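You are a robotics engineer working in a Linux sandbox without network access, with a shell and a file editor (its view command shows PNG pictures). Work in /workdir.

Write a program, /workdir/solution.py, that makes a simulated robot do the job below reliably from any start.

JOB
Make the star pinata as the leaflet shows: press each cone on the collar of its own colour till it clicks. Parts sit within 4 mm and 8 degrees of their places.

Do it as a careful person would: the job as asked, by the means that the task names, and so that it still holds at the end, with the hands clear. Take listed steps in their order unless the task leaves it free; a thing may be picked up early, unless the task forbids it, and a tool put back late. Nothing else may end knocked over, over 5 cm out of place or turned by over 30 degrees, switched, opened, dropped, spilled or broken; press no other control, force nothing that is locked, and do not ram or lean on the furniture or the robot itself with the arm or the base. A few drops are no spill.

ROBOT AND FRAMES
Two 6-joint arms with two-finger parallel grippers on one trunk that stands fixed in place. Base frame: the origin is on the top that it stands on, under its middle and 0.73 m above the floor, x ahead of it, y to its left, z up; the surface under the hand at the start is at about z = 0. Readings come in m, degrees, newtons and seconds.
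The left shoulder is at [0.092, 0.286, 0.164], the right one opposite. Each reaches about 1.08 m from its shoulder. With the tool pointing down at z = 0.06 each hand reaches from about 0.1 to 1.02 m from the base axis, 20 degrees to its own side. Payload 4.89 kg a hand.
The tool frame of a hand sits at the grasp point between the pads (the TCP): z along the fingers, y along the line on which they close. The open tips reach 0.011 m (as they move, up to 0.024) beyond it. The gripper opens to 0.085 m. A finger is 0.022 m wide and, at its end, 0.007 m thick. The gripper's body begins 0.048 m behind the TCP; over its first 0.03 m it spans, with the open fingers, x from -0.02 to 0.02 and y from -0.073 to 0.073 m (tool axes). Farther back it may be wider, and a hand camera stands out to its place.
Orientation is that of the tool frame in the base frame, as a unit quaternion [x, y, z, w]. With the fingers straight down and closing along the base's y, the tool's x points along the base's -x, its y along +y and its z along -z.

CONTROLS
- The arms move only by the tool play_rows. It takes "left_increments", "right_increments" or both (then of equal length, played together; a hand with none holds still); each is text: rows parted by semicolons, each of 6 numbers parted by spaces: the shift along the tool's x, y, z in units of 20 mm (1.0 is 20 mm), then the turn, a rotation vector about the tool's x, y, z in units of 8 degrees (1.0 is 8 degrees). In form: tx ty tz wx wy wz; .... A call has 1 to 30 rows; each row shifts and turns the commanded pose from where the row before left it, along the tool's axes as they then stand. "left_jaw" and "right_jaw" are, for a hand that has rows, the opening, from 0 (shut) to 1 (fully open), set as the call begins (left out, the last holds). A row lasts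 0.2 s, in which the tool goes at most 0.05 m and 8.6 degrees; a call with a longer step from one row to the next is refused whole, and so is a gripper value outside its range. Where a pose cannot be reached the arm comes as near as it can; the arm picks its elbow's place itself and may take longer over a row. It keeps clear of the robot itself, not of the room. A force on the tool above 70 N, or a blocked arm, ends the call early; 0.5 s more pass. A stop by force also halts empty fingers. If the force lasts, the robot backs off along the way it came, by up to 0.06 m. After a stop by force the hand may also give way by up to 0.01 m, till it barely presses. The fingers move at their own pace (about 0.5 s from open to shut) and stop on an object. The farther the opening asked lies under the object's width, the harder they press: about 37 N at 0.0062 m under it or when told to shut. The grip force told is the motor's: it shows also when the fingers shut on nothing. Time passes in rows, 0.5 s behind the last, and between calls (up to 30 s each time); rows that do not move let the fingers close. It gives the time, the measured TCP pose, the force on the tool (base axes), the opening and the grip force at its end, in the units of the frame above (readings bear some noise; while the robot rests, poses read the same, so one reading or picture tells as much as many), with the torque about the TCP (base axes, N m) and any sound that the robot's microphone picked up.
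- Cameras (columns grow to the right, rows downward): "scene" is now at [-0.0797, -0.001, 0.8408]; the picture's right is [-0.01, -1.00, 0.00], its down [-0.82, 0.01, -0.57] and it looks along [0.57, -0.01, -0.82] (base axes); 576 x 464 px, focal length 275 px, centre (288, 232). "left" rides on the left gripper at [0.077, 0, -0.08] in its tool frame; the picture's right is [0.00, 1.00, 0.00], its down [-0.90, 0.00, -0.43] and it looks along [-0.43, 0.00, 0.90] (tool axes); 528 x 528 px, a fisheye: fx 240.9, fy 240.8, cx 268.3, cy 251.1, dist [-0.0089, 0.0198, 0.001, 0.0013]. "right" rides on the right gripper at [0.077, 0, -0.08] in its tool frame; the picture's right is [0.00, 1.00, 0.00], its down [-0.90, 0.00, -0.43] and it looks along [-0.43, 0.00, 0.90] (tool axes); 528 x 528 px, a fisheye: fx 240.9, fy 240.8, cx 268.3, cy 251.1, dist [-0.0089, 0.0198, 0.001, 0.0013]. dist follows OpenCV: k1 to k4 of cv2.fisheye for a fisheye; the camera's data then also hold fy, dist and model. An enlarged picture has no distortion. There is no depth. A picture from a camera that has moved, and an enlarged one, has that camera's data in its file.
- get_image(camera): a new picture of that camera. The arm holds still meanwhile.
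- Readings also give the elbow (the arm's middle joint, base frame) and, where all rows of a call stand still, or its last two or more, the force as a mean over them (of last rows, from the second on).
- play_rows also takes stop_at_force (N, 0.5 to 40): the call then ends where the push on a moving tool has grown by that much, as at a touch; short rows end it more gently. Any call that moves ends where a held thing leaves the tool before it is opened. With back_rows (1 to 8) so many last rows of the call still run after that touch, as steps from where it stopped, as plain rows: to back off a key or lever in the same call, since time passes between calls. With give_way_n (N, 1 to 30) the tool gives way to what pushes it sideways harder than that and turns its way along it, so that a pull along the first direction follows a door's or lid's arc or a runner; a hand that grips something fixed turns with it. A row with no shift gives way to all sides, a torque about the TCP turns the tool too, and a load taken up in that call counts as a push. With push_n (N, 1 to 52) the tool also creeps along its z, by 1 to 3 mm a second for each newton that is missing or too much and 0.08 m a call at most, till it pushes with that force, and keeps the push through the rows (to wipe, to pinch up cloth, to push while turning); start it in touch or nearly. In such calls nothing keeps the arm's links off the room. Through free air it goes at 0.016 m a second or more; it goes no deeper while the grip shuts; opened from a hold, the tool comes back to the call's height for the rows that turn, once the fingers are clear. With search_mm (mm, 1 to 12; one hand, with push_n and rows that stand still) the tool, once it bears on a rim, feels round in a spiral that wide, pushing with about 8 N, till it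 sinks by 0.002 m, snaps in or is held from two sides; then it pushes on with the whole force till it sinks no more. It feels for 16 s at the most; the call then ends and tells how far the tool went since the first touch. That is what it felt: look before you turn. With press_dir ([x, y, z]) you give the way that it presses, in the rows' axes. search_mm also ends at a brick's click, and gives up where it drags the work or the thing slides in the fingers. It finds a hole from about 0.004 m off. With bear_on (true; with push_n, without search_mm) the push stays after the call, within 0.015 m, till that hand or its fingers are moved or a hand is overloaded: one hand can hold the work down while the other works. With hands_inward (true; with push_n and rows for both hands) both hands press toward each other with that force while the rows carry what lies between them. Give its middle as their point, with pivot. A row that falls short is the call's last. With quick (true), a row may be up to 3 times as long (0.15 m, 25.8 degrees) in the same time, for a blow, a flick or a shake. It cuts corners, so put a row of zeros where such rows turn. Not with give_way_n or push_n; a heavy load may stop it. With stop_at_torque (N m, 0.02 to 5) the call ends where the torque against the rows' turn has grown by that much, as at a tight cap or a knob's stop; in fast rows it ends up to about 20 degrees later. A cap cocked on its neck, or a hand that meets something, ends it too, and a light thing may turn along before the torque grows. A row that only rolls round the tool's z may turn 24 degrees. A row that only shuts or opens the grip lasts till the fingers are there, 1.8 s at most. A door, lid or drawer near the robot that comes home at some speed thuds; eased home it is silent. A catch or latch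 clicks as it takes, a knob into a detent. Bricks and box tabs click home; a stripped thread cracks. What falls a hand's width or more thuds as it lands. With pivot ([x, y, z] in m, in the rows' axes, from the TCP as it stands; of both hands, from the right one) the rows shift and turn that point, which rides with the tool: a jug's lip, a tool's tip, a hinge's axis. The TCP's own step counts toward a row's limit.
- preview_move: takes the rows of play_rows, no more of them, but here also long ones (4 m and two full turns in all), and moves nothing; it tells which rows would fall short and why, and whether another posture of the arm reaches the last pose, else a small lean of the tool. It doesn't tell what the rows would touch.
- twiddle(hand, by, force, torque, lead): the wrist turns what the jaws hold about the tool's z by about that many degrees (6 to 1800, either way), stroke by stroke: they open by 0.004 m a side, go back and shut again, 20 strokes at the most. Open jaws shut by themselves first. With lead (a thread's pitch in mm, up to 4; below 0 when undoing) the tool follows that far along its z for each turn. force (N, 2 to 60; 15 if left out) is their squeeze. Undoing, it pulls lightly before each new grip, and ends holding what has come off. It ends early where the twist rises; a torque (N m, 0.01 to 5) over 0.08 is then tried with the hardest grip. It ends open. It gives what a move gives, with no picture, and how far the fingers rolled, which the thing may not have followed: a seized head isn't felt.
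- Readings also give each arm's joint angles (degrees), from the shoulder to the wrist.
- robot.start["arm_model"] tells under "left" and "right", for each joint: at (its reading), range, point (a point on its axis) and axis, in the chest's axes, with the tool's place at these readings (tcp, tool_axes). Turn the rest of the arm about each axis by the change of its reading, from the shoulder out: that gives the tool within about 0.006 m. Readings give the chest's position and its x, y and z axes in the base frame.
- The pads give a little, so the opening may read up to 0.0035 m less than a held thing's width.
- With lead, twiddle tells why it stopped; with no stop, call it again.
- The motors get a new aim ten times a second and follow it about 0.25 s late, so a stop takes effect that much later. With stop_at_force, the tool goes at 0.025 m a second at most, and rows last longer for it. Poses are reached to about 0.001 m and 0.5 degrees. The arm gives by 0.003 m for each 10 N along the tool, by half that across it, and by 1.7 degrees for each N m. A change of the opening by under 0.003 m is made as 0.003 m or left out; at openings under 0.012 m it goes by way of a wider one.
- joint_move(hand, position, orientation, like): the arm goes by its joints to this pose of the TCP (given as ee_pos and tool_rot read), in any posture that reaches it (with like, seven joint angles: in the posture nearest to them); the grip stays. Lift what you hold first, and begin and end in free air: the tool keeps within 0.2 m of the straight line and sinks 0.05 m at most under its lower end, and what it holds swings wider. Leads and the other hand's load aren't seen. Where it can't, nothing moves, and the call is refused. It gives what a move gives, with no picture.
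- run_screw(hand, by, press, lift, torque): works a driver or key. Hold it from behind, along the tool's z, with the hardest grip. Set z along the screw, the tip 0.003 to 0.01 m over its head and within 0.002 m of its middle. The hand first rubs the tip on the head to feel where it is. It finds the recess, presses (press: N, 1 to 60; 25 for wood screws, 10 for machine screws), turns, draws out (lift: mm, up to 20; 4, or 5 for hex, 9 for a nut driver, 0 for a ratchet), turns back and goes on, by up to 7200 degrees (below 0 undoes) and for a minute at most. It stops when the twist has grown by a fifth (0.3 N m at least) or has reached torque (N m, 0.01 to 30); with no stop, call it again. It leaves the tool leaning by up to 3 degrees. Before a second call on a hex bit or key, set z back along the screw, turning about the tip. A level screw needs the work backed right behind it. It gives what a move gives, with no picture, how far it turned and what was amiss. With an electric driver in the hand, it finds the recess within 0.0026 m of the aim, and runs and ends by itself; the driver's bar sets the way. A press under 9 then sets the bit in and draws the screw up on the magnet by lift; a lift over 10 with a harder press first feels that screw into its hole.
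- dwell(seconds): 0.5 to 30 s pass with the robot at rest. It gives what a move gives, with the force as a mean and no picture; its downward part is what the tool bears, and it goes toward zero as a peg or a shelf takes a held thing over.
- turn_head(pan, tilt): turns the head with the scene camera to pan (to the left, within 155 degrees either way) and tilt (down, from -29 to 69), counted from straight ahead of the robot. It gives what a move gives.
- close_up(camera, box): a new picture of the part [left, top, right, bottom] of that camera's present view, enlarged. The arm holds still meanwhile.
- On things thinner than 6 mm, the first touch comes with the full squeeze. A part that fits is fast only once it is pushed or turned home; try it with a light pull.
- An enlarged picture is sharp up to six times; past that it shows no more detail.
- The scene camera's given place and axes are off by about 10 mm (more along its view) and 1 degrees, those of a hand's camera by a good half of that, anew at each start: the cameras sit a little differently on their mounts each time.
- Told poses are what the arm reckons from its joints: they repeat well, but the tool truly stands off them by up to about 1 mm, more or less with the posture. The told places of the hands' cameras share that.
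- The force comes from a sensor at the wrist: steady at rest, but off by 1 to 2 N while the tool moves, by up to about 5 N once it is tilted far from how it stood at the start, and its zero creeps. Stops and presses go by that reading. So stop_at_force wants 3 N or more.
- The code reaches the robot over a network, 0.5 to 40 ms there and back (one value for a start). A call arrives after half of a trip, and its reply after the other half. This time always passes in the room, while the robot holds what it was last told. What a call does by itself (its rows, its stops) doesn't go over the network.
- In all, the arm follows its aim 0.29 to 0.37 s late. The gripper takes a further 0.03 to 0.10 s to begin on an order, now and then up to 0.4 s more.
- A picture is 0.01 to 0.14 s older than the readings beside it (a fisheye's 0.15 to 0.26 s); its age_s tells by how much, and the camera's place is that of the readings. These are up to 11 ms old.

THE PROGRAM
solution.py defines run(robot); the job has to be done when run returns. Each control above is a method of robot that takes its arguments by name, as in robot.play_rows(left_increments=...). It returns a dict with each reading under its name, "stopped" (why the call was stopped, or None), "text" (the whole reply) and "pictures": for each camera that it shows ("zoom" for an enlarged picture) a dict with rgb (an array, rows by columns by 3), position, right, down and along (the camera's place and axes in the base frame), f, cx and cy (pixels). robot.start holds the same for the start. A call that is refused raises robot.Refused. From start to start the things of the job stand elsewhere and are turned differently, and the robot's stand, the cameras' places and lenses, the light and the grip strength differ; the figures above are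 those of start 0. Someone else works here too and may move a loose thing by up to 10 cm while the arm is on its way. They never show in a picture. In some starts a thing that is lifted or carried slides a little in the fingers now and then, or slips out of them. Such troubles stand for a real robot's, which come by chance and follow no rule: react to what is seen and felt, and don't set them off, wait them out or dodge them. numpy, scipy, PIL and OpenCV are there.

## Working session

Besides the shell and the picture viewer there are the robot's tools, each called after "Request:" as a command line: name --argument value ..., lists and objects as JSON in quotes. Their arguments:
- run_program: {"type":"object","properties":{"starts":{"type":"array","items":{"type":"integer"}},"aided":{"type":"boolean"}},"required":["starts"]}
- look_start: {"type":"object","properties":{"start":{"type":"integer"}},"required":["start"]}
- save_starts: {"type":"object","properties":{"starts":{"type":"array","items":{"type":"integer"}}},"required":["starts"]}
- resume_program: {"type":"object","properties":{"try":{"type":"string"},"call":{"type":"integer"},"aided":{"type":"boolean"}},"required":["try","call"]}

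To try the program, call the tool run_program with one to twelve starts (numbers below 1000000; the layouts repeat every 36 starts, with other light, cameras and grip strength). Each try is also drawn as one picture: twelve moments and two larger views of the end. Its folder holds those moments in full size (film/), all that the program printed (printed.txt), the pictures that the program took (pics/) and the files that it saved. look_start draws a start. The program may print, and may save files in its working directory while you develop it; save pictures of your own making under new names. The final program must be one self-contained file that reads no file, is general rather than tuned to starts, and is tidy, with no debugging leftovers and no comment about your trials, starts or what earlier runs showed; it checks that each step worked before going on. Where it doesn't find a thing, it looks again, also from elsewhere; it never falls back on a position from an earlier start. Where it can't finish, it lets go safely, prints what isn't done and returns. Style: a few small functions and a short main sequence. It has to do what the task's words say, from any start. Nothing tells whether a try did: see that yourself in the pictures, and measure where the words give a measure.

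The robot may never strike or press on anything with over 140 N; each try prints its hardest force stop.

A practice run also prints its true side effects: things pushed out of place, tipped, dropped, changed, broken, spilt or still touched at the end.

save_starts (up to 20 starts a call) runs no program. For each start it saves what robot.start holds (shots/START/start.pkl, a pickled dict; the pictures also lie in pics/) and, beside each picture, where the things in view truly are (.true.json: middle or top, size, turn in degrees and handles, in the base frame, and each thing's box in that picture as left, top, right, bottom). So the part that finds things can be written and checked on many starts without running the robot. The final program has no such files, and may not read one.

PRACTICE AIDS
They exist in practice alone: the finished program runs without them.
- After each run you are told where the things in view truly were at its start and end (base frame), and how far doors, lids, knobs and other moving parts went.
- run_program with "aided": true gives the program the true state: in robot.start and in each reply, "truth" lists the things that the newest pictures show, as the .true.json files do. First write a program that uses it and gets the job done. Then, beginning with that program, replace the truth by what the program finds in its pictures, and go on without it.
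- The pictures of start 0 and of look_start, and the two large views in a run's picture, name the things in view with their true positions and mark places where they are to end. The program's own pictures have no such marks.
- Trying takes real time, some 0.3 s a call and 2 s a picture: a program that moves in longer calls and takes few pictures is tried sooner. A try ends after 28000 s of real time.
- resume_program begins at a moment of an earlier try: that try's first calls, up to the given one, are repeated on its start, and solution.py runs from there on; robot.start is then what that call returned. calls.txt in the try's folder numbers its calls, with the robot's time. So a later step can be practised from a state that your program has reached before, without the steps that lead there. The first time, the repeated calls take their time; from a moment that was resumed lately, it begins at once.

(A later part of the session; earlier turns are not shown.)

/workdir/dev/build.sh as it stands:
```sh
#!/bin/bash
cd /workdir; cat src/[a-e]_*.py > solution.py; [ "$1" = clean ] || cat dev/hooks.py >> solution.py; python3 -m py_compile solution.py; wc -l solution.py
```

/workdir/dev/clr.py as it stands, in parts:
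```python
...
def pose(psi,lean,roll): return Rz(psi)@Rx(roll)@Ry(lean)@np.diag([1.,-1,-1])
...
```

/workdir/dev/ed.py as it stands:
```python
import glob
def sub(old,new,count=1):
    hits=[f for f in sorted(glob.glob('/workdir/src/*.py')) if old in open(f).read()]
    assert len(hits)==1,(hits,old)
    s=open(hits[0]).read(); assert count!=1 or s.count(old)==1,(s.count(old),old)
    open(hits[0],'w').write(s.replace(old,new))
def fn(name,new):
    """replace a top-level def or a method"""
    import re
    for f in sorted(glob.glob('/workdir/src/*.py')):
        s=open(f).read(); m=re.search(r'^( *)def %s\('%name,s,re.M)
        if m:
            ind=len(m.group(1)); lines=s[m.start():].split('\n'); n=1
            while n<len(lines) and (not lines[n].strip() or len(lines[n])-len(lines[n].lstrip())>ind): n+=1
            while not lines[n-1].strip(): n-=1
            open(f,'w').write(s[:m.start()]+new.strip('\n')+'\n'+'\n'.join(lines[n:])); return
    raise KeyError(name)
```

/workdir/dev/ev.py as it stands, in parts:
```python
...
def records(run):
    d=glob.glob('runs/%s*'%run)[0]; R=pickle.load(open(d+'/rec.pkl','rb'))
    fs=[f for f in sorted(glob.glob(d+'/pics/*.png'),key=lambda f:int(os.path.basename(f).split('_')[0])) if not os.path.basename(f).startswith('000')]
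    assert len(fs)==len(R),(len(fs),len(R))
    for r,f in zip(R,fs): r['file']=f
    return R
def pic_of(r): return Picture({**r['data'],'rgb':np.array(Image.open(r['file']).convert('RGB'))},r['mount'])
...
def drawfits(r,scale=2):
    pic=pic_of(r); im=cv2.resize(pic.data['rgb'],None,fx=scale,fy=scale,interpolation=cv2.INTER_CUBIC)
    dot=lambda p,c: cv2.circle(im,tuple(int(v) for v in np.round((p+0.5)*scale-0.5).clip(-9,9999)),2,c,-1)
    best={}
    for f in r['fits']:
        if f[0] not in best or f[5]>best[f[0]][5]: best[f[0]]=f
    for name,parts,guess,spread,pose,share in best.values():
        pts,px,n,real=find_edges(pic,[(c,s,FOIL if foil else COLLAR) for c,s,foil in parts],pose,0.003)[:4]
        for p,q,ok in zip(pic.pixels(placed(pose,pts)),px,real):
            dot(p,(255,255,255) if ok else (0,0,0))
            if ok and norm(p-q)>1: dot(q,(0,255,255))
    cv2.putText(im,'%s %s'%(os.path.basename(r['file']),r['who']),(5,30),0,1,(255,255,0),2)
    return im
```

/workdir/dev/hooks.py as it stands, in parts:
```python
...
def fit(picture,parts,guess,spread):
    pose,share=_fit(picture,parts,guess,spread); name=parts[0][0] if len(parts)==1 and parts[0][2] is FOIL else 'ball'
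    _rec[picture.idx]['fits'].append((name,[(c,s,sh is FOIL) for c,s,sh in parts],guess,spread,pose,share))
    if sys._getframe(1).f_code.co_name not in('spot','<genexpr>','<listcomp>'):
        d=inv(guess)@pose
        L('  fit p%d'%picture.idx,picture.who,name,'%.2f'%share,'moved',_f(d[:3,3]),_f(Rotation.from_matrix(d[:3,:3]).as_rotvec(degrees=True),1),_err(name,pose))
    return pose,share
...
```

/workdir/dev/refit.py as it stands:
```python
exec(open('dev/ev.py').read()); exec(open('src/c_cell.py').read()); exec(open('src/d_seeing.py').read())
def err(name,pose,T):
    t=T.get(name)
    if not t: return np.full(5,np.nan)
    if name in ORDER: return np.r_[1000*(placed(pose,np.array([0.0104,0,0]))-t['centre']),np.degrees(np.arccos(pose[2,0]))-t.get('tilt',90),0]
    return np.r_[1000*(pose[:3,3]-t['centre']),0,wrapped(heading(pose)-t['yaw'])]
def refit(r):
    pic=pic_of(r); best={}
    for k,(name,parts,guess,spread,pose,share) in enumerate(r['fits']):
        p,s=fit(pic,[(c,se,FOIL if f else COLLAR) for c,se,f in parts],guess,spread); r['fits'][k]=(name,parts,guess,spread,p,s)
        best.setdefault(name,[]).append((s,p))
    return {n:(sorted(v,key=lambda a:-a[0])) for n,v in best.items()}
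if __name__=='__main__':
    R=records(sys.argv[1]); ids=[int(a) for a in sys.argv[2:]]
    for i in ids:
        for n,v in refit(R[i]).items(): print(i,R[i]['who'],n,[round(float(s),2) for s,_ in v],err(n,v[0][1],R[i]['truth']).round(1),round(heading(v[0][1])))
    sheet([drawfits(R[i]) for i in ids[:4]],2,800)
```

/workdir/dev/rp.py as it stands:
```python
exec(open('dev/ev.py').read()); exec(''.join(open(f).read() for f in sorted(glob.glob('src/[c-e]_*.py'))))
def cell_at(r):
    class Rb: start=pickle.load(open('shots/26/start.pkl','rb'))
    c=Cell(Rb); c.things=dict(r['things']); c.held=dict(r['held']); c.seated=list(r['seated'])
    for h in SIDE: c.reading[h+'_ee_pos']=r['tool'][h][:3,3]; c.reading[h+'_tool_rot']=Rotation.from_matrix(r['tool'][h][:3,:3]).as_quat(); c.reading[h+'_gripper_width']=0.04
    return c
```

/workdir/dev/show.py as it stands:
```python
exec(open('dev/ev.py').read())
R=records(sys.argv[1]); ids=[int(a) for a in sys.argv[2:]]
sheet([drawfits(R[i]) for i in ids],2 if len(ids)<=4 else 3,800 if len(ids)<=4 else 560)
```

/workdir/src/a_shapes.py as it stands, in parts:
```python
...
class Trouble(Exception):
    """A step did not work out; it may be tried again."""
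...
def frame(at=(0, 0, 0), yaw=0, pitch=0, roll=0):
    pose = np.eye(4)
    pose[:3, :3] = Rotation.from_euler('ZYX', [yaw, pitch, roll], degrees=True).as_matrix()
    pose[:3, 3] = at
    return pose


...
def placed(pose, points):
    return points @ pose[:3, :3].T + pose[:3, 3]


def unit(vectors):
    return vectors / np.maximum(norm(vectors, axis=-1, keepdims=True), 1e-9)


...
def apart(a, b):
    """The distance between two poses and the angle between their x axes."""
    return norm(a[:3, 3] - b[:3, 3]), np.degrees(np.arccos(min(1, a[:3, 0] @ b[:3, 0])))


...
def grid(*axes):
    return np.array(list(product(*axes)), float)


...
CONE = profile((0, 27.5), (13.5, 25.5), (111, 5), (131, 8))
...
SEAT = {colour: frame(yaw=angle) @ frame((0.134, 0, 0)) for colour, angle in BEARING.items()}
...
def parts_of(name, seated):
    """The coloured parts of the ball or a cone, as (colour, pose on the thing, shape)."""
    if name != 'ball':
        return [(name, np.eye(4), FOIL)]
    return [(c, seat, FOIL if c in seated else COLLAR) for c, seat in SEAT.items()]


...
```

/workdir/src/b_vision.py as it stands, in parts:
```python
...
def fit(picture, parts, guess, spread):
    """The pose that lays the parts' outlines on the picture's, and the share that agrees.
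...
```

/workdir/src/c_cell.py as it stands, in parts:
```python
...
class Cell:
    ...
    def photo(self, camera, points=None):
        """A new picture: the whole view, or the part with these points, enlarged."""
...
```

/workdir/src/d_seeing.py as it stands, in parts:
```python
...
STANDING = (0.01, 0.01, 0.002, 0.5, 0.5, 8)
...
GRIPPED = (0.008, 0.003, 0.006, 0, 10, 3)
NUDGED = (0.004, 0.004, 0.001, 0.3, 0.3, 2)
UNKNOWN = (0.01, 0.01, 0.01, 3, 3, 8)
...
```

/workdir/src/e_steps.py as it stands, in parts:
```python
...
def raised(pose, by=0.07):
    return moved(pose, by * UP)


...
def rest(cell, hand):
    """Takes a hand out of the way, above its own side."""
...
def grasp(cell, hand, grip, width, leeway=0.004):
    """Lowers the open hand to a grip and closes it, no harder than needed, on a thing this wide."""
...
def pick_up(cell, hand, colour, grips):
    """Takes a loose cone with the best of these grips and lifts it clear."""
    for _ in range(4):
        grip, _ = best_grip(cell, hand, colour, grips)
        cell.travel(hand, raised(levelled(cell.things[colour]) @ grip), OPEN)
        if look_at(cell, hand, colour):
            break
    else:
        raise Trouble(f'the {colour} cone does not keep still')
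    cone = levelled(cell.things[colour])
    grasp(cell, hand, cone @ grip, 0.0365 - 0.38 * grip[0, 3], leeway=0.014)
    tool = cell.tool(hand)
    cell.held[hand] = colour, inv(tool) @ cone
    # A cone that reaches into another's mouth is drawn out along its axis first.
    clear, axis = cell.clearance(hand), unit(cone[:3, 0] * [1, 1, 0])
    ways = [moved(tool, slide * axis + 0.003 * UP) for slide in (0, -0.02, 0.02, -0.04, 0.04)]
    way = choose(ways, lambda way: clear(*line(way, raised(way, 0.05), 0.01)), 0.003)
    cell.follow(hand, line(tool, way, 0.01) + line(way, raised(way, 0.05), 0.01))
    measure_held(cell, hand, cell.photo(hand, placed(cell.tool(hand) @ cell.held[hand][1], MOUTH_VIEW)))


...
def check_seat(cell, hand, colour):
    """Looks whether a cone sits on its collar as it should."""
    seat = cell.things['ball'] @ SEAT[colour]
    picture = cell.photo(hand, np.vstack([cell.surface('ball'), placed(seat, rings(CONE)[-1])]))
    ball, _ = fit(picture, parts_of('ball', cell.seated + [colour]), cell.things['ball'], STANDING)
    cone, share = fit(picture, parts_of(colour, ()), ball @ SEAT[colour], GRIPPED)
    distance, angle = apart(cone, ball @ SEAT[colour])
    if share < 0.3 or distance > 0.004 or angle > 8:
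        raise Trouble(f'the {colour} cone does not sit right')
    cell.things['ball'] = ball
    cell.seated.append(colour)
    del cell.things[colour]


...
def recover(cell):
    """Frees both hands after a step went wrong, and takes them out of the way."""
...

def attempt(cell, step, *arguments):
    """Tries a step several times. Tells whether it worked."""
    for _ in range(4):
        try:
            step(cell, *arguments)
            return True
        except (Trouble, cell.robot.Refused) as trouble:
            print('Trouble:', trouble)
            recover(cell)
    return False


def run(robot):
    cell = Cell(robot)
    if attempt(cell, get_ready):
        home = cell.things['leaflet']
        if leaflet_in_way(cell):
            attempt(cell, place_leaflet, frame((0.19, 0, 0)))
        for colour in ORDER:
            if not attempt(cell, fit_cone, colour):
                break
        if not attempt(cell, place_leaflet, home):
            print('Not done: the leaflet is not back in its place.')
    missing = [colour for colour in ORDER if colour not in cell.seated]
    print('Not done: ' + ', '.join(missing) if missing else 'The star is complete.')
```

View /workdir/start0/pics/000_scene.png

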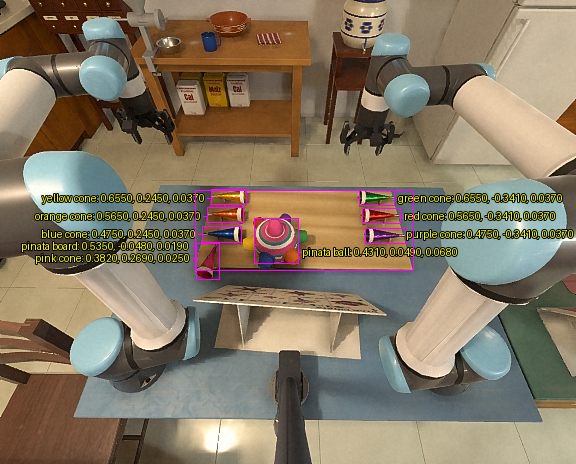

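```bash
cd /workdir && cat > /tmp/e.py <<'E'
import sys; sys.path.insert(0,'/workdir/dev')
from ed import *
sub("NUDGED = (0.004","ON_COLLAR = (0.008, 0.001, 0.001, 0, 6, 6)\nNUDGED = (0.004")
sub("ball @ SEAT[colour], GRIPPED)","ball @ SEAT[colour], ON_COLLAR)")
sub("""    grasp(cell, hand, cone @ grip, 0.0365 - 0.38 * grip[0, 3], leeway=0.014)
""","""    # A lying cone is gripped level with the middle of its mouth, so the fingertips stay free.
    grasp(cell, hand, raised(cone @ grip, max(0, -0.055 * cone[2, 0])), 0.0365 - 0.38 * grip[0, 3], leeway=0.01)
""")
fn('attempt','''
def attempt(cell, step, *arguments):
    """Tries a step several times. Tells whether it worked."""
    for again in range(4):
        try:
            if again:
                recover(cell)
            step(cell, *arguments)
            return True
        except (Trouble, cell.robot.Refused) as trouble:
            print('Trouble:', trouble)
    return False
''')
sub("""                break
        if not attempt(cell, place_leaflet, home):""","""                attempt(cell, recover)
                break
        if not attempt(cell, place_leaflet, home):""")
E
python3 /tmp/e.py
sed -i 's/\[(c,s,sh is FOIL) for c,s,sh in parts\]/[(c,s,"FOIL" if sh is FOIL else "COLLAR" if sh is COLLAR else "FLANK") for c,s,sh in parts]/' dev/hooks.py
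sed -i 's/FOIL if foil else COLLAR/shp(foil)/' dev/ev.py; sed -i 's/FOIL if f else COLLAR/shp(f)/' dev/refit.py
echo 'def shp(f): return globals()[f] if isinstance(f,str) else FOIL if f else COLLAR' >> dev/ev.py
dev/build.sh
```

```text
1031 solution.py
```

Request:
run_program --starts '[26]' --aided true

```text
start 26: the program ran to its end; ended at 261 s after 136 calls; force stops 0; side effects: none; picture: runs/016_start26/film.png
truly, at the start (base frame, m): pinata ball middle [0.585, 0.008, 0.068], turned -22.0 degrees; red cone middle [0.565, -0.241, 0.037], turned 90.0 degrees; yellow cone middle [0.655, 0.345, 0.037], turned 90.0 degrees; blue cone middle [0.475, 0.345, 0.037], turned 90.0 degrees; orange cone middle [0.565, 0.345, 0.037], turned 90.0 degrees; green cone middle [0.655, -0.241, 0.037], turned 90.0 degrees; purple cone middle [0.475, -0.241, 0.037], turned 90.0 degrees; pink cone middle [0.444, 0.113, 0.027], turned -41.0 degrees; pinata board middle [0.535, 0.052, 0.019], turned 90.0 degrees; pinata leaflet middle [0.2, -0.002, 0.133], turned 92.0 degrees
truly, at the end (base frame, m): pinata ball middle [0.613, 0.056, 0.068], turned 31.0 degrees; red cone middle [0.564, -0.241, 0.036], turned -180.0 degrees; yellow cone middle [0.61, 0.199, 0.067], turned 1.0 degrees; blue cone middle [0.487, 0.126, 0.067], turned -117.0 degrees; orange cone middle [0.564, 0.345, 0.036], turned 0.0 degrees; green cone middle [0.654, -0.241, 0.036], turned -180.0 degrees; purple cone middle [0.474, -0.241, 0.036], turned -180.0 degrees; pink cone middle [0.615, 0.474, 0.018], turned -76.0 degrees; coconut bar middle [0.56, -0.641, 0.009], turned 5.0 degrees; milk fudge middle [0.42, -0.651, 0.009], turned -4.0 degrees; pinata board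 middle [0.535, 0.052, 0.019], turned 90.0 degrees
truly, parts that move: pink gift box right inner wall turns from 90 (shut) to 0 (open) degrees: 0 at the start, 0 to 0 on the way, 0 at the end; pink gift box right wall top turns from 90 (shut) to 0 (open) degrees: 0 at the start, 0 to 0 on the way, 0 at the end
Trouble: the yellow cone does not sit right
Trouble: the yellow cone is nowhere to be seen
Trouble: the yellow cone is nowhere to be seen
Trouble: the yellow cone is nowhere to be seen
Not done: yellow, orange, red, purple, green, pink
```

```bash
cd /workdir; sed -n '20,$p' runs/016*/debug.txt | cut -c1-170
```

```text
   50 pick_up left pink #21
   58   spot p11 look_at pink [0.89, 0.38] (438,120,29) -40 err(1.6,-0.1,0.6) tilt 98.1/98
   58 grasp left #23
   64   width 0.0364 23.2 off (0.3,0.5,0.4) F [0.2 0.  0.5]
   66   fit p12 pick_up pink 0.84 moved (0.6,1.0,-2.8) (0.0,0.2,-1.3) err(0.9,-0.2,-2.5) tilt 98.3/98
   66 put_aside left #28
   86 hold_ball right blue #34
   86 turn_ball right #34
   90   spot p13 look_at ball [0.86] (586,9,69) -22 err(1.3,0.5,0.5) yaw 0.1
   90 grasp right #36
   96   width 0.0461 37.5 off (0.1,-0.0,0.4) F [-0.8 -1.3  1.3]
  108   spot p14 look_at ball [0.88] (610,52,68) -30 err(2.0,-0.6,-0.2) yaw -0.3
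  108 grasp right #44
  114   width 0.0455 33.5 off (0.4,-0.5,0.1) F [2.9 1.5 1.1]
  114 pick_up left blue #47
  117   spot p15 look_at blue [0.9, 0.31] (476,336,36) 90 err(1.0,1.0,-1.0) tilt 91.0/90
  117 grasp left #49
  123   width 0.036 19.7 off (-0.2,0.7,-0.1) F [-0.1 -1.1  0.8]
  125   fit p16 pick_up blue 0.95 moved (-0.2,-0.1,-0.8) (0.0,-2.4,0.9) err(1.0,1.0,-0.6) tilt 88.6/90
  125 line_up left #54
  129   fit p17 line_up blue 0.97 moved (0.6,0.3,1.1) (0.0,1.1,-0.1) err(0.6,1.0,-0.2) tilt 91.3/91
  129   fit p17 line_up ball 0.91 moved (-2.2,2.1,0.3) (0.0,0.0,0.6) err(0.2,2.3,0.0) yaw -0.7
  131   fit p18 line_up blue 0.98 moved (-0.6,-0.2,-0.1) (-0.0,-0.2,0.1) err(0.4,0.1,-0.2) tilt 90.2/91
  131   fit p18 line_up ball 0.82 moved (0.2,-0.1,0.1) (0.0,0.0,0.1) err(0.3,2.1,0.1) yaw -0.7
  132 push_home left #59
  136     push_home (609.4,188.4,68.8) F [ 0.2  3.5 -0.9] other [ 2.2 -1.6  0.7] w 0.0364 22.8
  137     push_home (608.8,187.2,68.3) F [ 0.3  6.1 -1. ] other [ 1.6 -4.3  0.7] w 0.0364 23.2
  139     push_home (609.0,185.6,68.4) F [-0.1 10.9 -1.1] other [ 1.3 -9.1  0.8] w 0.0364 22.7
  140     push_home (609.2,184.5,68.6) F [ 0.2 13.2 -1.3] other [  1.4 -12.1   0.8] w 0.0364 22.7
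  141     push_home (609.6,183.2,68.5) F [ 0.  16.9 -1.1] other [  2.  -15.5   0.9] w 0.0364 22.9
  141    #66 None {'heard': 'snap'}
  142     push_home (609.3,181.7,68.5) F [ 0.3 19.1 -1.4] other [  1.9 -16.9   0.3] w 0.0364 23.2
  144     relax (608.6,183.8,67.9) F [ 0.4  9.3 -2. ] other [  1.7 -10.2  -0.1] w 0.0364 22.6
  145     relax (609.0,185.3,67.6) F [ 0.3  4.4 -1.7] other [ 1.6 -4.8  0.2] w 0.0364 23.0
  146     relax (609.1,185.6,67.2) F [ 0.2  3.4 -1.3] other [ 2.  -4.1  0.1] w 0.0364 22.7
  147     relax (608.7,186.3,67.8) F [ 0.5  2.2 -2.4] other [ 1.6 -3.   0.3] w 0.0364 22.8
  151 check_seat left blue #72
  151   fit p19 check_seat ball 0.84 moved (1.6,-1.7,-0.5) (0.5,0.3,0.1) err(0.9,-0.1,-0.4) yaw 0.4
  151   fit p19 check_seat blue 0.91 moved (-1.8,0.1,-1.8) (-0.0,4.7,-0.2) err(0.7,-0.6,-1.3) tilt 94.5/90
  162 fit_cone yellow #77
  162 hold_ball right yellow #78
  162 turn_ball right #78
  167   spot p21 look_at ball [0.79] (610,53,68) -30 err(1.1,-0.0,-0.1) yaw 0.4
  167 grasp right #80
  173   width 0.0461 37.7 off (0.1,-0.3,1.0) F [-0.5 -1.5  1.6]
  186   spot p22 look_at ball [0.83] (614,55,68) 30 err(1.7,0.1,-0.3) yaw 0.1
  186 grasp right #88
  192   width 0.0455 33.0 off (0.4,-0.5,0.1) F [3.  1.1 0.4]
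  192 pick_up left yellow #91
  196   spot p23 look_at yellow [0.85, 0.36] (654,336,36) 89 err(0.6,1.0,-0.2) tilt 90.0/90
  196 grasp left #93
  201   width 0.0356 20.4 off (0.3,0.2,1.0) F [ 0.1  0.1 -0.2]
  204   fit p24 pick_up yellow 0.80 moved (-0.3,-0.8,-0.8) (0.0,-1.0,0.8) err(0.6,0.3,-1.2) tilt 89.1/90
  204 line_up left #98
  207   fit p25 line_up yellow 0.83 moved (-0.1,0.2,1.2) (0.0,1.3,0.1) err(0.3,0.3,-0.1) tilt 92.1/92
  207   fit p25 line_up ball 0.91 moved (0.6,3.1,0.3) (0.0,-0.0,0.6) err(0.6,2.1,-0.1) yaw -0.3
  208   fit p26 line_up yellow 0.88 moved (0.2,-0.2,-0.2) (0.0,-0.3,-0.1) err(0.8,0.6,-0.5) tilt 89.9/90
  208   fit p26 line_up ball 0.91 moved (0.3,0.1,0.1) (0.0,-0.0,0.1) err(-0.1,2.3,0.0) yaw -0.3
  210 push_home left #103
  214     push_home (610.9,191.1,67.3) F [-0.6  2.7 -0.7] other [ 1.7 -0.8  1.4] w 0.0364 23.0
  215     push_home (611.1,189.9,67.6) F [-0.6  6.6 -0.6] other [ 1.  -4.2  0.8] w 0.0364 22.6
  216     push_home (610.9,188.7,67.6) F [ 0.   9.6 -0.8] other [ 0.7 -6.9  0.6] w 0.0364 22.7
  218     push_home (611.3,187.5,67.7) F [-0.1 13.6 -1.4] other [  1.2 -11.    0.8] w 0.0364 22.5
  219     push_home (611.5,186.1,67.7) F [-0.3 17.4 -0.9] other [  1.6 -14.5   0.6] w 0.0364 23.1
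  219    #110 None {'heard': 'snap'}
  220     push_home (611.4,184.2,67.6) F [ 0.3 19.3 -1.3] other [  1.2 -16.7   0.2] w 0.0364 22.4
  221     relax (611.0,186.8,67.2) F [ 0.5  9.4 -1.1] other [ 1.3 -9.5  0.5] w 0.0364 22.7
  222     relax (611.0,188.6,67.3) F [ 0.5  4.4 -0.9] other [ 0.9 -4.6  0.3] w 0.0364 22.9
  224     relax (611.0,189.1,67.0) F [0.3 1.4 1.5] other [ 0.9 -4.   1. ] w 0.0364 22.7
  225     relax (611.0,189.7,67.0) F [ 0.2  0.7 -0.3] other [ 2.  -1.3  1.3] w 0.0364 22.7
  228 check_seat left yellow #116
  228   fit p27 check_seat ball 0.78 moved (-1.0,-2.5,-0.6) (0.4,-0.2,0.2) err(0.3,-0.3,-0.6) yaw -0.0
  228   fit p27 check_seat yellow 0.76 moved (-3.4,-0.3,-0.7) (-0.0,10.3,0.5) err(1.2,-2.5,-2.2) tilt 100.3/90
  228   TROUBLE in check_seat the yellow cone does not sit right
  228   TROUBLE in fit_cone the yellow cone does not sit right
  228 recover #117
  242 fit_cone yellow #123
  242   spot p28 survey yellow [] None
  242   spot p28 survey yellow [0.26, 0.14] None
  242   spot p29 survey yellow [] None
  242   spot p29 survey yellow [0.49, 0.34] None
  242   spot p30 survey yellow [] None
  242   spot p30 survey yellow [0.12, 0.18] None
  242   spot p31 survey yellow [] None
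  242   spot p31 survey yellow [0.17, 0.22] None
  242   TROUBLE in fit_cone the yellow cone is nowhere to be seen
  242 recover #127
  242 fit_cone yellow #127
  242   spot p32 survey yellow [] None
  242   spot p32 survey yellow [0.13, 0.42] None
  242   spot p33 survey yellow [] None
  242   spot p33 survey yellow [0.07, 0.24] None
  242   spot p34 survey yellow [] None
  242   spot p34 survey yellow [0.13, 0.16] None
  242   spot p35 survey yellow [] None
  242   spot p35 survey yellow [0.19, 0.36] None
  242   TROUBLE in fit_cone the yellow cone is nowhere to be seen
  242 recover #131
  242 fit_cone yellow #131
  242   spot p36 survey yellow [] None
  242   spot p36 survey yellow [0.14, 0.38] None
  242   spot p37 survey yellow [] None
  242   spot p37 survey yellow [0.06, 0.28] None
  242   spot p38 survey yellow [] None
  242   spot p38 survey yellow [0.14, 0.22] None
  242   spot p39 survey yellow [] None
  242   spot p39 survey yellow [0.16, 0.35] None
  242   TROUBLE in fit_cone the yellow cone is nowhere to be seen
  242 recover #135
  242   spot p40 place_leaflet leaflet [] (208,0,0) 2 
  242 END calls 136 pictures 41 real 324
```

```bash
cd /workdir && python3 dev/show.py 016 19 27 28 25
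```

```text
(no output)
```

View /workdir/m.png

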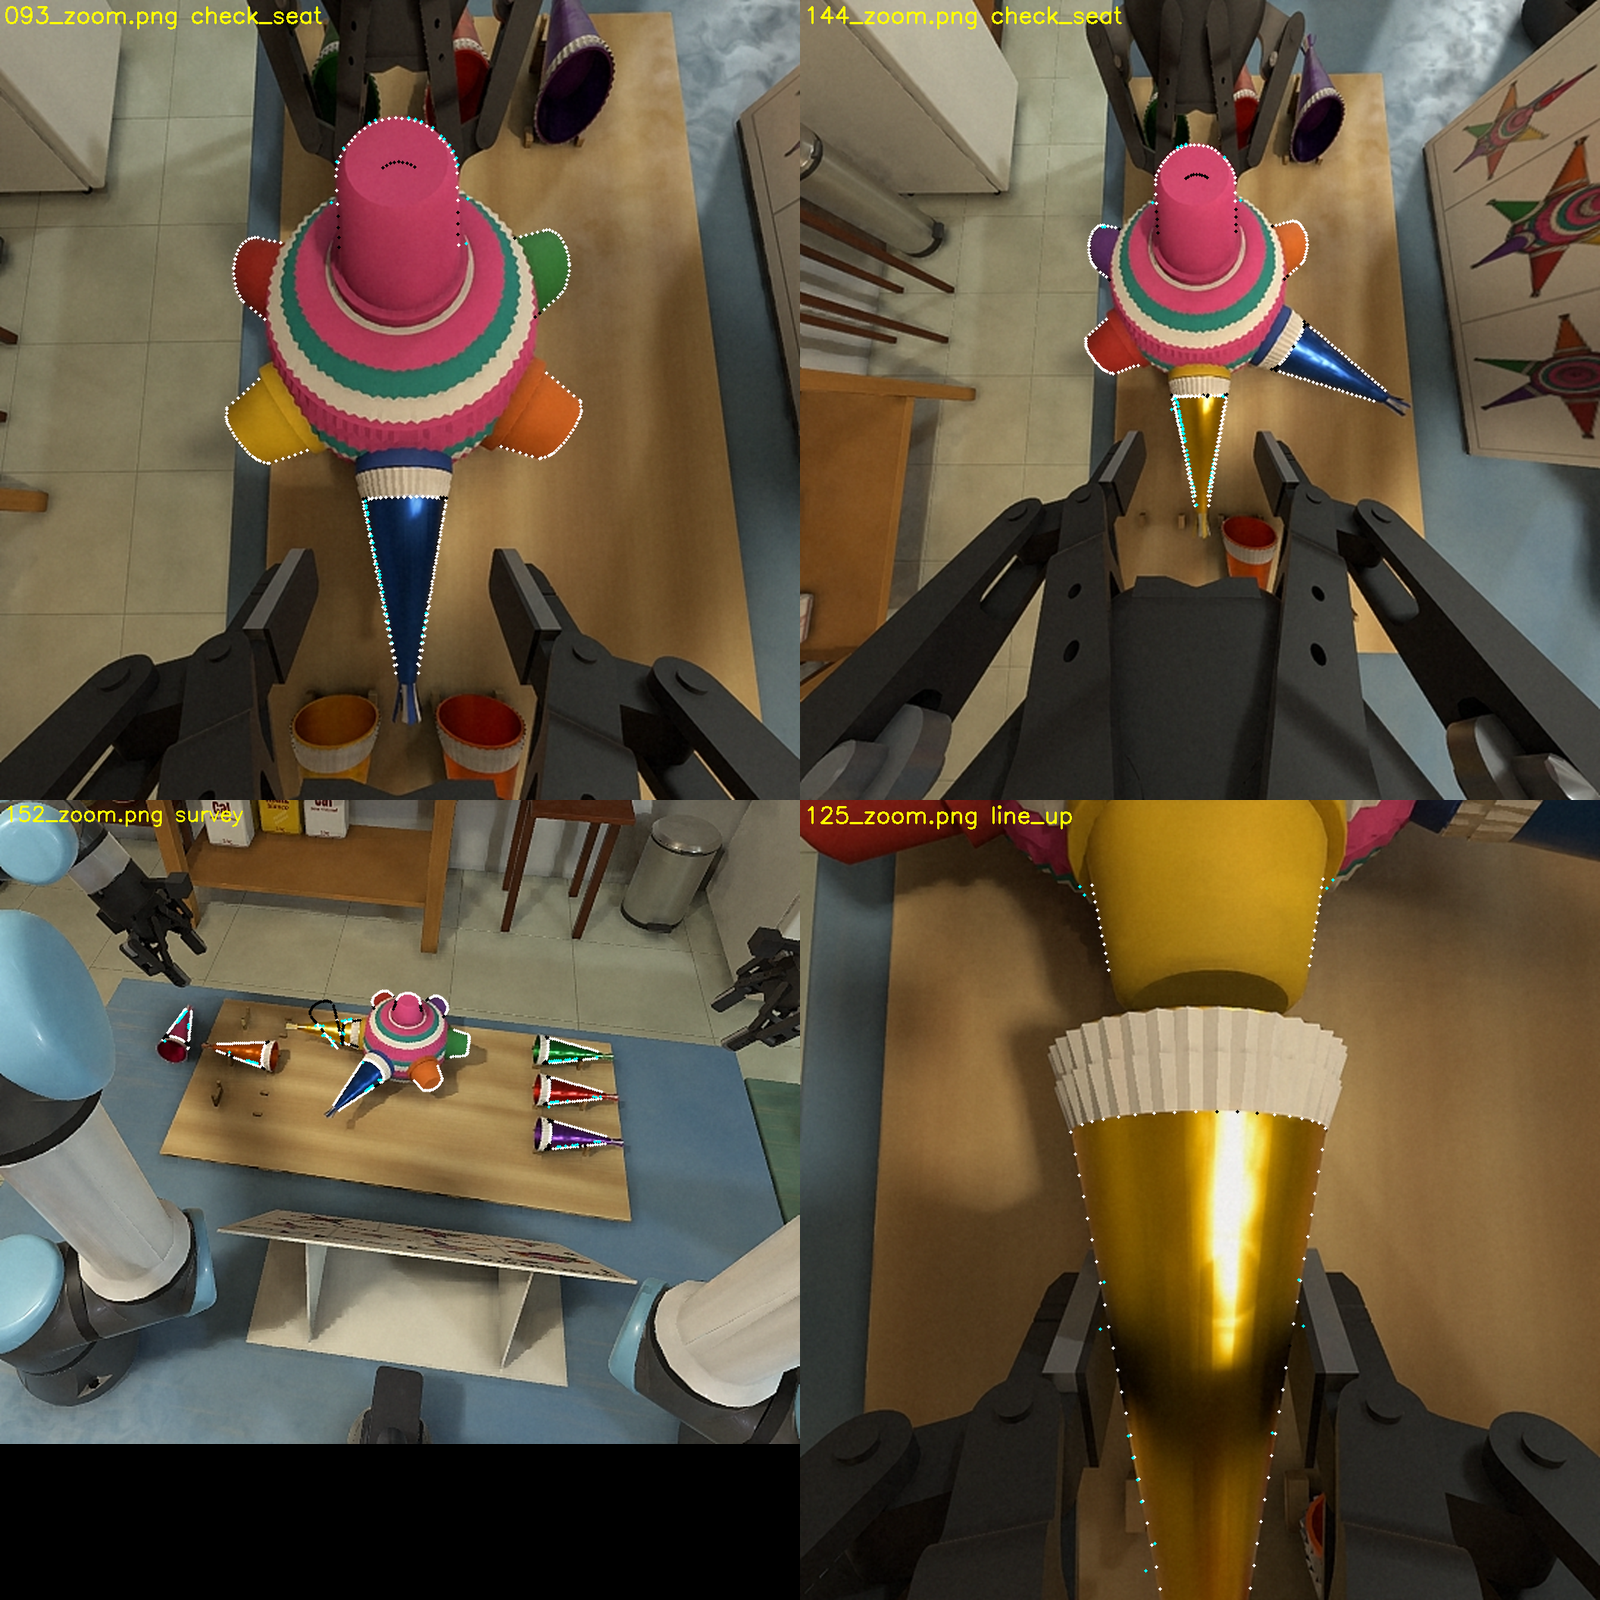

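```bash
cd /workdir && cat > /tmp/e.py <<'E'
import sys; sys.path.insert(0,'/workdir/dev')
from ed import *
sub("ON_COLLAR = (0.008, 0.001, 0.001, 0, 6, 6)","ON_COLLAR = (0.008, 0.002, 0.0002, 0, 0.3, 6)")
fn('check_seat','''
def sits_right(cell, camera, colour):
    """Whether a picture shows the cone home on its collar, as far as that view can tell."""
    picture = cell.photo(camera, cell.things['ball'][:3, 3] + 0.12 * unit(grid(*[(-1, 0, 1)] * 3)))
    cell.things['ball'], _ = fit(picture, parts_of('ball', cell.seated), cell.things['ball'], STANDING)
    seat = cell.things['ball'] @ SEAT[colour]
    _, y, z = placed(inv(seat), picture.pose[:3, 3])
    seat = seat @ frame(roll=np.degrees(np.arctan2(-y, z)))
    cone, share = fit(picture, parts_of(colour, ()), seat, ON_COLLAR)
    distance, angle = apart(cone, seat)
    return share > 0.4 and distance < 0.004 and angle < 8


def check_seat(cell, hand, colour):
    """Notes a cone as seated if the hand's camera, or else the head's, shows it so."""
    cell.seated.append(colour)
    del cell.things[colour]
    if not sits_right(cell, hand, colour):
        rest(cell, hand)
        if not sits_right(cell, 'scene', colour):
            cell.seated.remove(colour)
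            raise Trouble(f'the {colour} cone does not sit right')
''')
sub("""    picture = cell.photo(camera, cell.things['ball'][:3, 3] + 0.12 * unit(grid(*[(-1, 0, 1)] * 3)))
    cell.things['ball'], _""","""    around = cell.things['ball'][:3, 3] + 0.11 * unit(grid(*[(-1, 0, 1)] * 3))
    picture = cell.photo(camera, np.vstack([around, placed(cell.things['ball'] @ SEAT[colour], CONE[-1, 0] * np.eye(3)[0])]))
    cell.things['ball'], _""")
E
python3 /tmp/e.py; dev/build.sh
cat > /tmp/t.py <<'E'
exec(open('dev/rp.py').read())
for run,i,colour in (('016',19,'blue'),('016',27,'yellow'),('016',28,'yellow'),('016',28,'blue'),('015',19,'blue'),('016',20,'blue')):
    r=records(run)[i]; picture=pic_of(r); seated=sorted(set(r['seated']+[colour]))
    ball,s=fit(picture,parts_of('ball',seated),r['things']['ball'],STANDING)
    for off in (0,0.006):
        seat=ball@SEAT[colour]; _,y,z=placed(inv(seat),picture.pose[:3,3]); seat=seat@frame((off,0,0),roll=np.degrees(np.arctan2(-y,z)))
        cone,share=fit(picture,parts_of(colour,()),seat,ON_COLLAR)
        print(run,i,colour,round(s,2),round(share,2),(1000*(inv(seat)@cone)[:3,3]).round(1),apart(cone,seat)[1].round(1))
E
python3 /tmp/t.py
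```

```text
1041 solution.py
016 19 blue 0.84 0.64 [-0.1 -0.4 -0.1] 0.1
016 19 blue 0.84 0.64 [-6.1 -0.4 -0.1] 0.1
016 27 yellow 0.78 0.66 [ 0.2 -1.  -0. ] 0.6
016 27 yellow 0.78 0.66 [-5.8 -1.  -0. ] 0.6
016 28 yellow 0.87 0.81 [ 0.2 -0.4 -0. ] 0.3
016 28 yellow 0.87 0.81 [-5.8 -0.4 -0. ] 0.3
016 28 blue 0.79 0.87 [-0.6  0.1 -0. ] 0.5
016 28 blue 0.79 0.87 [-6.5  0.1 -0. ] 0.5
015 19 blue 0.85 0.64 [-0.2 -0.4 -0.1] 0.1
015 19 blue 0.85 0.64 [-6.2 -0.4 -0.1] 0.1
016 20 blue 0.9 0.87 [ 0.1 -0.1 -0. ] 0.2
016 20 blue 0.9 0.87 [-5.9 -0.1 -0. ] 0.2
```

Request:
run_program --starts '[26,0,3]' --aided true

```text
start 26: the program ran to its end; ended at 690 s after 344 calls; force stops 0; side effects: none; picture: runs/017_start26/film.png
truly, at the start (base frame, m): pinata ball middle [0.585, 0.008, 0.068], turned -22.0 degrees; red cone middle [0.565, -0.241, 0.037], turned 90.0 degrees; yellow cone middle [0.655, 0.345, 0.037], turned 90.0 degrees; blue cone middle [0.475, 0.345, 0.037], turned 90.0 degrees; orange cone middle [0.565, 0.345, 0.037], turned 90.0 degrees; green cone middle [0.655, -0.241, 0.037], turned 90.0 degrees; purple cone middle [0.475, -0.241, 0.037], turned 90.0 degrees; pink cone middle [0.444, 0.113, 0.027], turned -41.0 degrees; pinata board middle [0.535, 0.052, 0.019], turned 90.0 degrees; pinata leaflet middle [0.2, -0.002, 0.133], turned 92.0 degrees
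truly, at the end (base frame, m): pinata ball middle [0.613, 0.055, 0.068], turned 30.0 degrees; red cone middle [0.738, 0.126, 0.067], turned 120.0 degrees; yellow cone middle [0.614, 0.199, 0.067], turned 180.0 degrees; blue cone middle [0.489, 0.127, 0.067], turned 59.0 degrees; orange cone middle [0.488, -0.016, 0.067], turned -60.0 degrees; green cone middle [0.612, -0.089, 0.067], turned 0.0 degrees; purple cone middle [0.737, -0.018, 0.067], turned 60.0 degrees; pink cone middle [0.617, 0.487, 0.017], turned -82.0 degrees; coconut bar middle [0.56, -0.641, 0.009], turned 5.0 degrees; milk fudge middle [0.42, -0.651, 0.009], turned -4.0 degrees; pinata board middle [0.536, 0.052, 0.019], turned 90.0 degrees
truly, parts that move: pink gift box right inner wall turns from 90 (shut) to 0 (open) degrees: 0 at the start, 0 to 0 on the way, 0 at the end; pink gift box right wall top turns from 90 (shut) to 0 (open) degrees: 0 at the start, 0 to 0 on the way, 0 at the end
Trouble: the pink collar is not before the cone
Trouble: the pink collar is not before the cone
Trouble: the pink collar is not before the cone
Trouble: the pink collar is not before the cone
Not done: pink

start 0: the program ran to its end; ended at 704 s after 361 calls; force stops 0; side effects: none; picture: runs/017_start0/film.png
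truly, at the start (base frame, m): pinata ball middle [0.431, 0.049, 0.068], turned 40.0 degrees; red cone middle [0.565, -0.341, 0.037], turned 90.0 degrees; yellow cone middle [0.655, 0.245, 0.037], turned 90.0 degrees; blue cone middle [0.475, 0.245, 0.037], turned 90.0 degrees; orange cone middle [0.565, 0.245, 0.037], turned 90.0 degrees; green cone middle [0.655, -0.341, 0.037], turned 90.0 degrees; purple cone middle [0.475, -0.341, 0.037], turned 90.0 degrees; pink cone middle [0.382, 0.269, 0.025], turned -9.0 degrees; pinata board middle [0.535, -0.048, 0.019], turned 90.0 degrees
truly, at the end (base frame, m): pinata ball middle [0.61, -0.042, 0.068], turned 30.0 degrees; red cone middle [0.735, 0.029, 0.067], turned 120.0 degrees; yellow cone middle [0.611, 0.102, 0.067], turned 180.0 degrees; blue cone middle [0.486, 0.031, 0.067], turned -115.0 degrees; orange cone middle [0.485, -0.113, 0.067], turned -60.0 degrees; green cone middle [0.609, -0.186, 0.067], turned 0.0 degrees; purple cone middle [0.734, -0.115, 0.067], turned 60.0 degrees; pink cone middle [0.615, 0.389, 0.017], turned 83.0 degrees; pinata board middle [0.535, -0.048, 0.019], turned 90.0 degrees
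Trouble: the pink collar is not before the cone
Trouble: the pink collar is not before the cone
Trouble: the pink collar is not before the cone
Trouble: the pink collar is not before the cone
Not done: pink

start 3: the program ran to its end; ended at 729 s after 374 calls; force stops 0; side effects: none; picture: runs/017_start3/film.png
truly, at the start (base frame, m): pinata ball middle [0.619, 0.018, 0.068], turned 152.0 degrees; red cone middle [0.565, -0.341, 0.037], turned 90.0 degrees; yellow cone middle [0.655, 0.245, 0.037], turned 90.0 degrees; blue cone middle [0.475, 0.245, 0.037], turned 90.0 degrees; orange cone middle [0.565, 0.245, 0.037], turned 90.0 degrees; green cone middle [0.655, -0.341, 0.037], turned 90.0 degrees; purple cone middle [0.475, -0.341, 0.037], turned 90.0 degrees; pink cone middle [0.418, 0.101, 0.027], turned -156.0 degrees; pinata board middle [0.535, -0.048, 0.019], turned 90.0 degrees; pinata leaflet middle [0.164, -0.059, 0.133], turned 92.0 degrees
truly, at the end (base frame, m): pinata ball middle [0.613, -0.045, 0.068], turned 29.0 degrees; red cone middle [0.739, 0.024, 0.067], turned -61.0 degrees; yellow cone middle [0.616, 0.099, 0.067], turned -1.0 degrees; blue cone middle [0.49, 0.029, 0.067], turned 58.0 degrees; orange cone middle [0.487, -0.114, 0.067], turned 119.0 degrees; green cone middle [0.61, -0.189, 0.067], turned 179.0 degrees; purple cone middle [0.736, -0.119, 0.067], turned -121.0 degrees; pink cone middle [0.613, -0.045, 0.196], turned -107.0 degrees; pinata board middle [0.535, -0.048, 0.019], turned 90.0 degrees; pinata leaflet middle [0.168, -0.047, 0.133], turned 93.0 degrees
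Trouble: the left hand met something
Trouble: the left hand met something
Trouble: the left hand did not get there (out of reach)
Trouble: the left hand did not get there (out of reach)
Trouble: the left hand did not get there (out of reach)
Trouble: the left hand did not get there (out of reach)
Trouble: the left hand did not get there (out of reach)
Trouble: the left hand did not get there (out of reach)
Trouble: the left hand did not get there (out of reach)
Trouble: the left hand did not get there (out of reach)
The star is complete.
```

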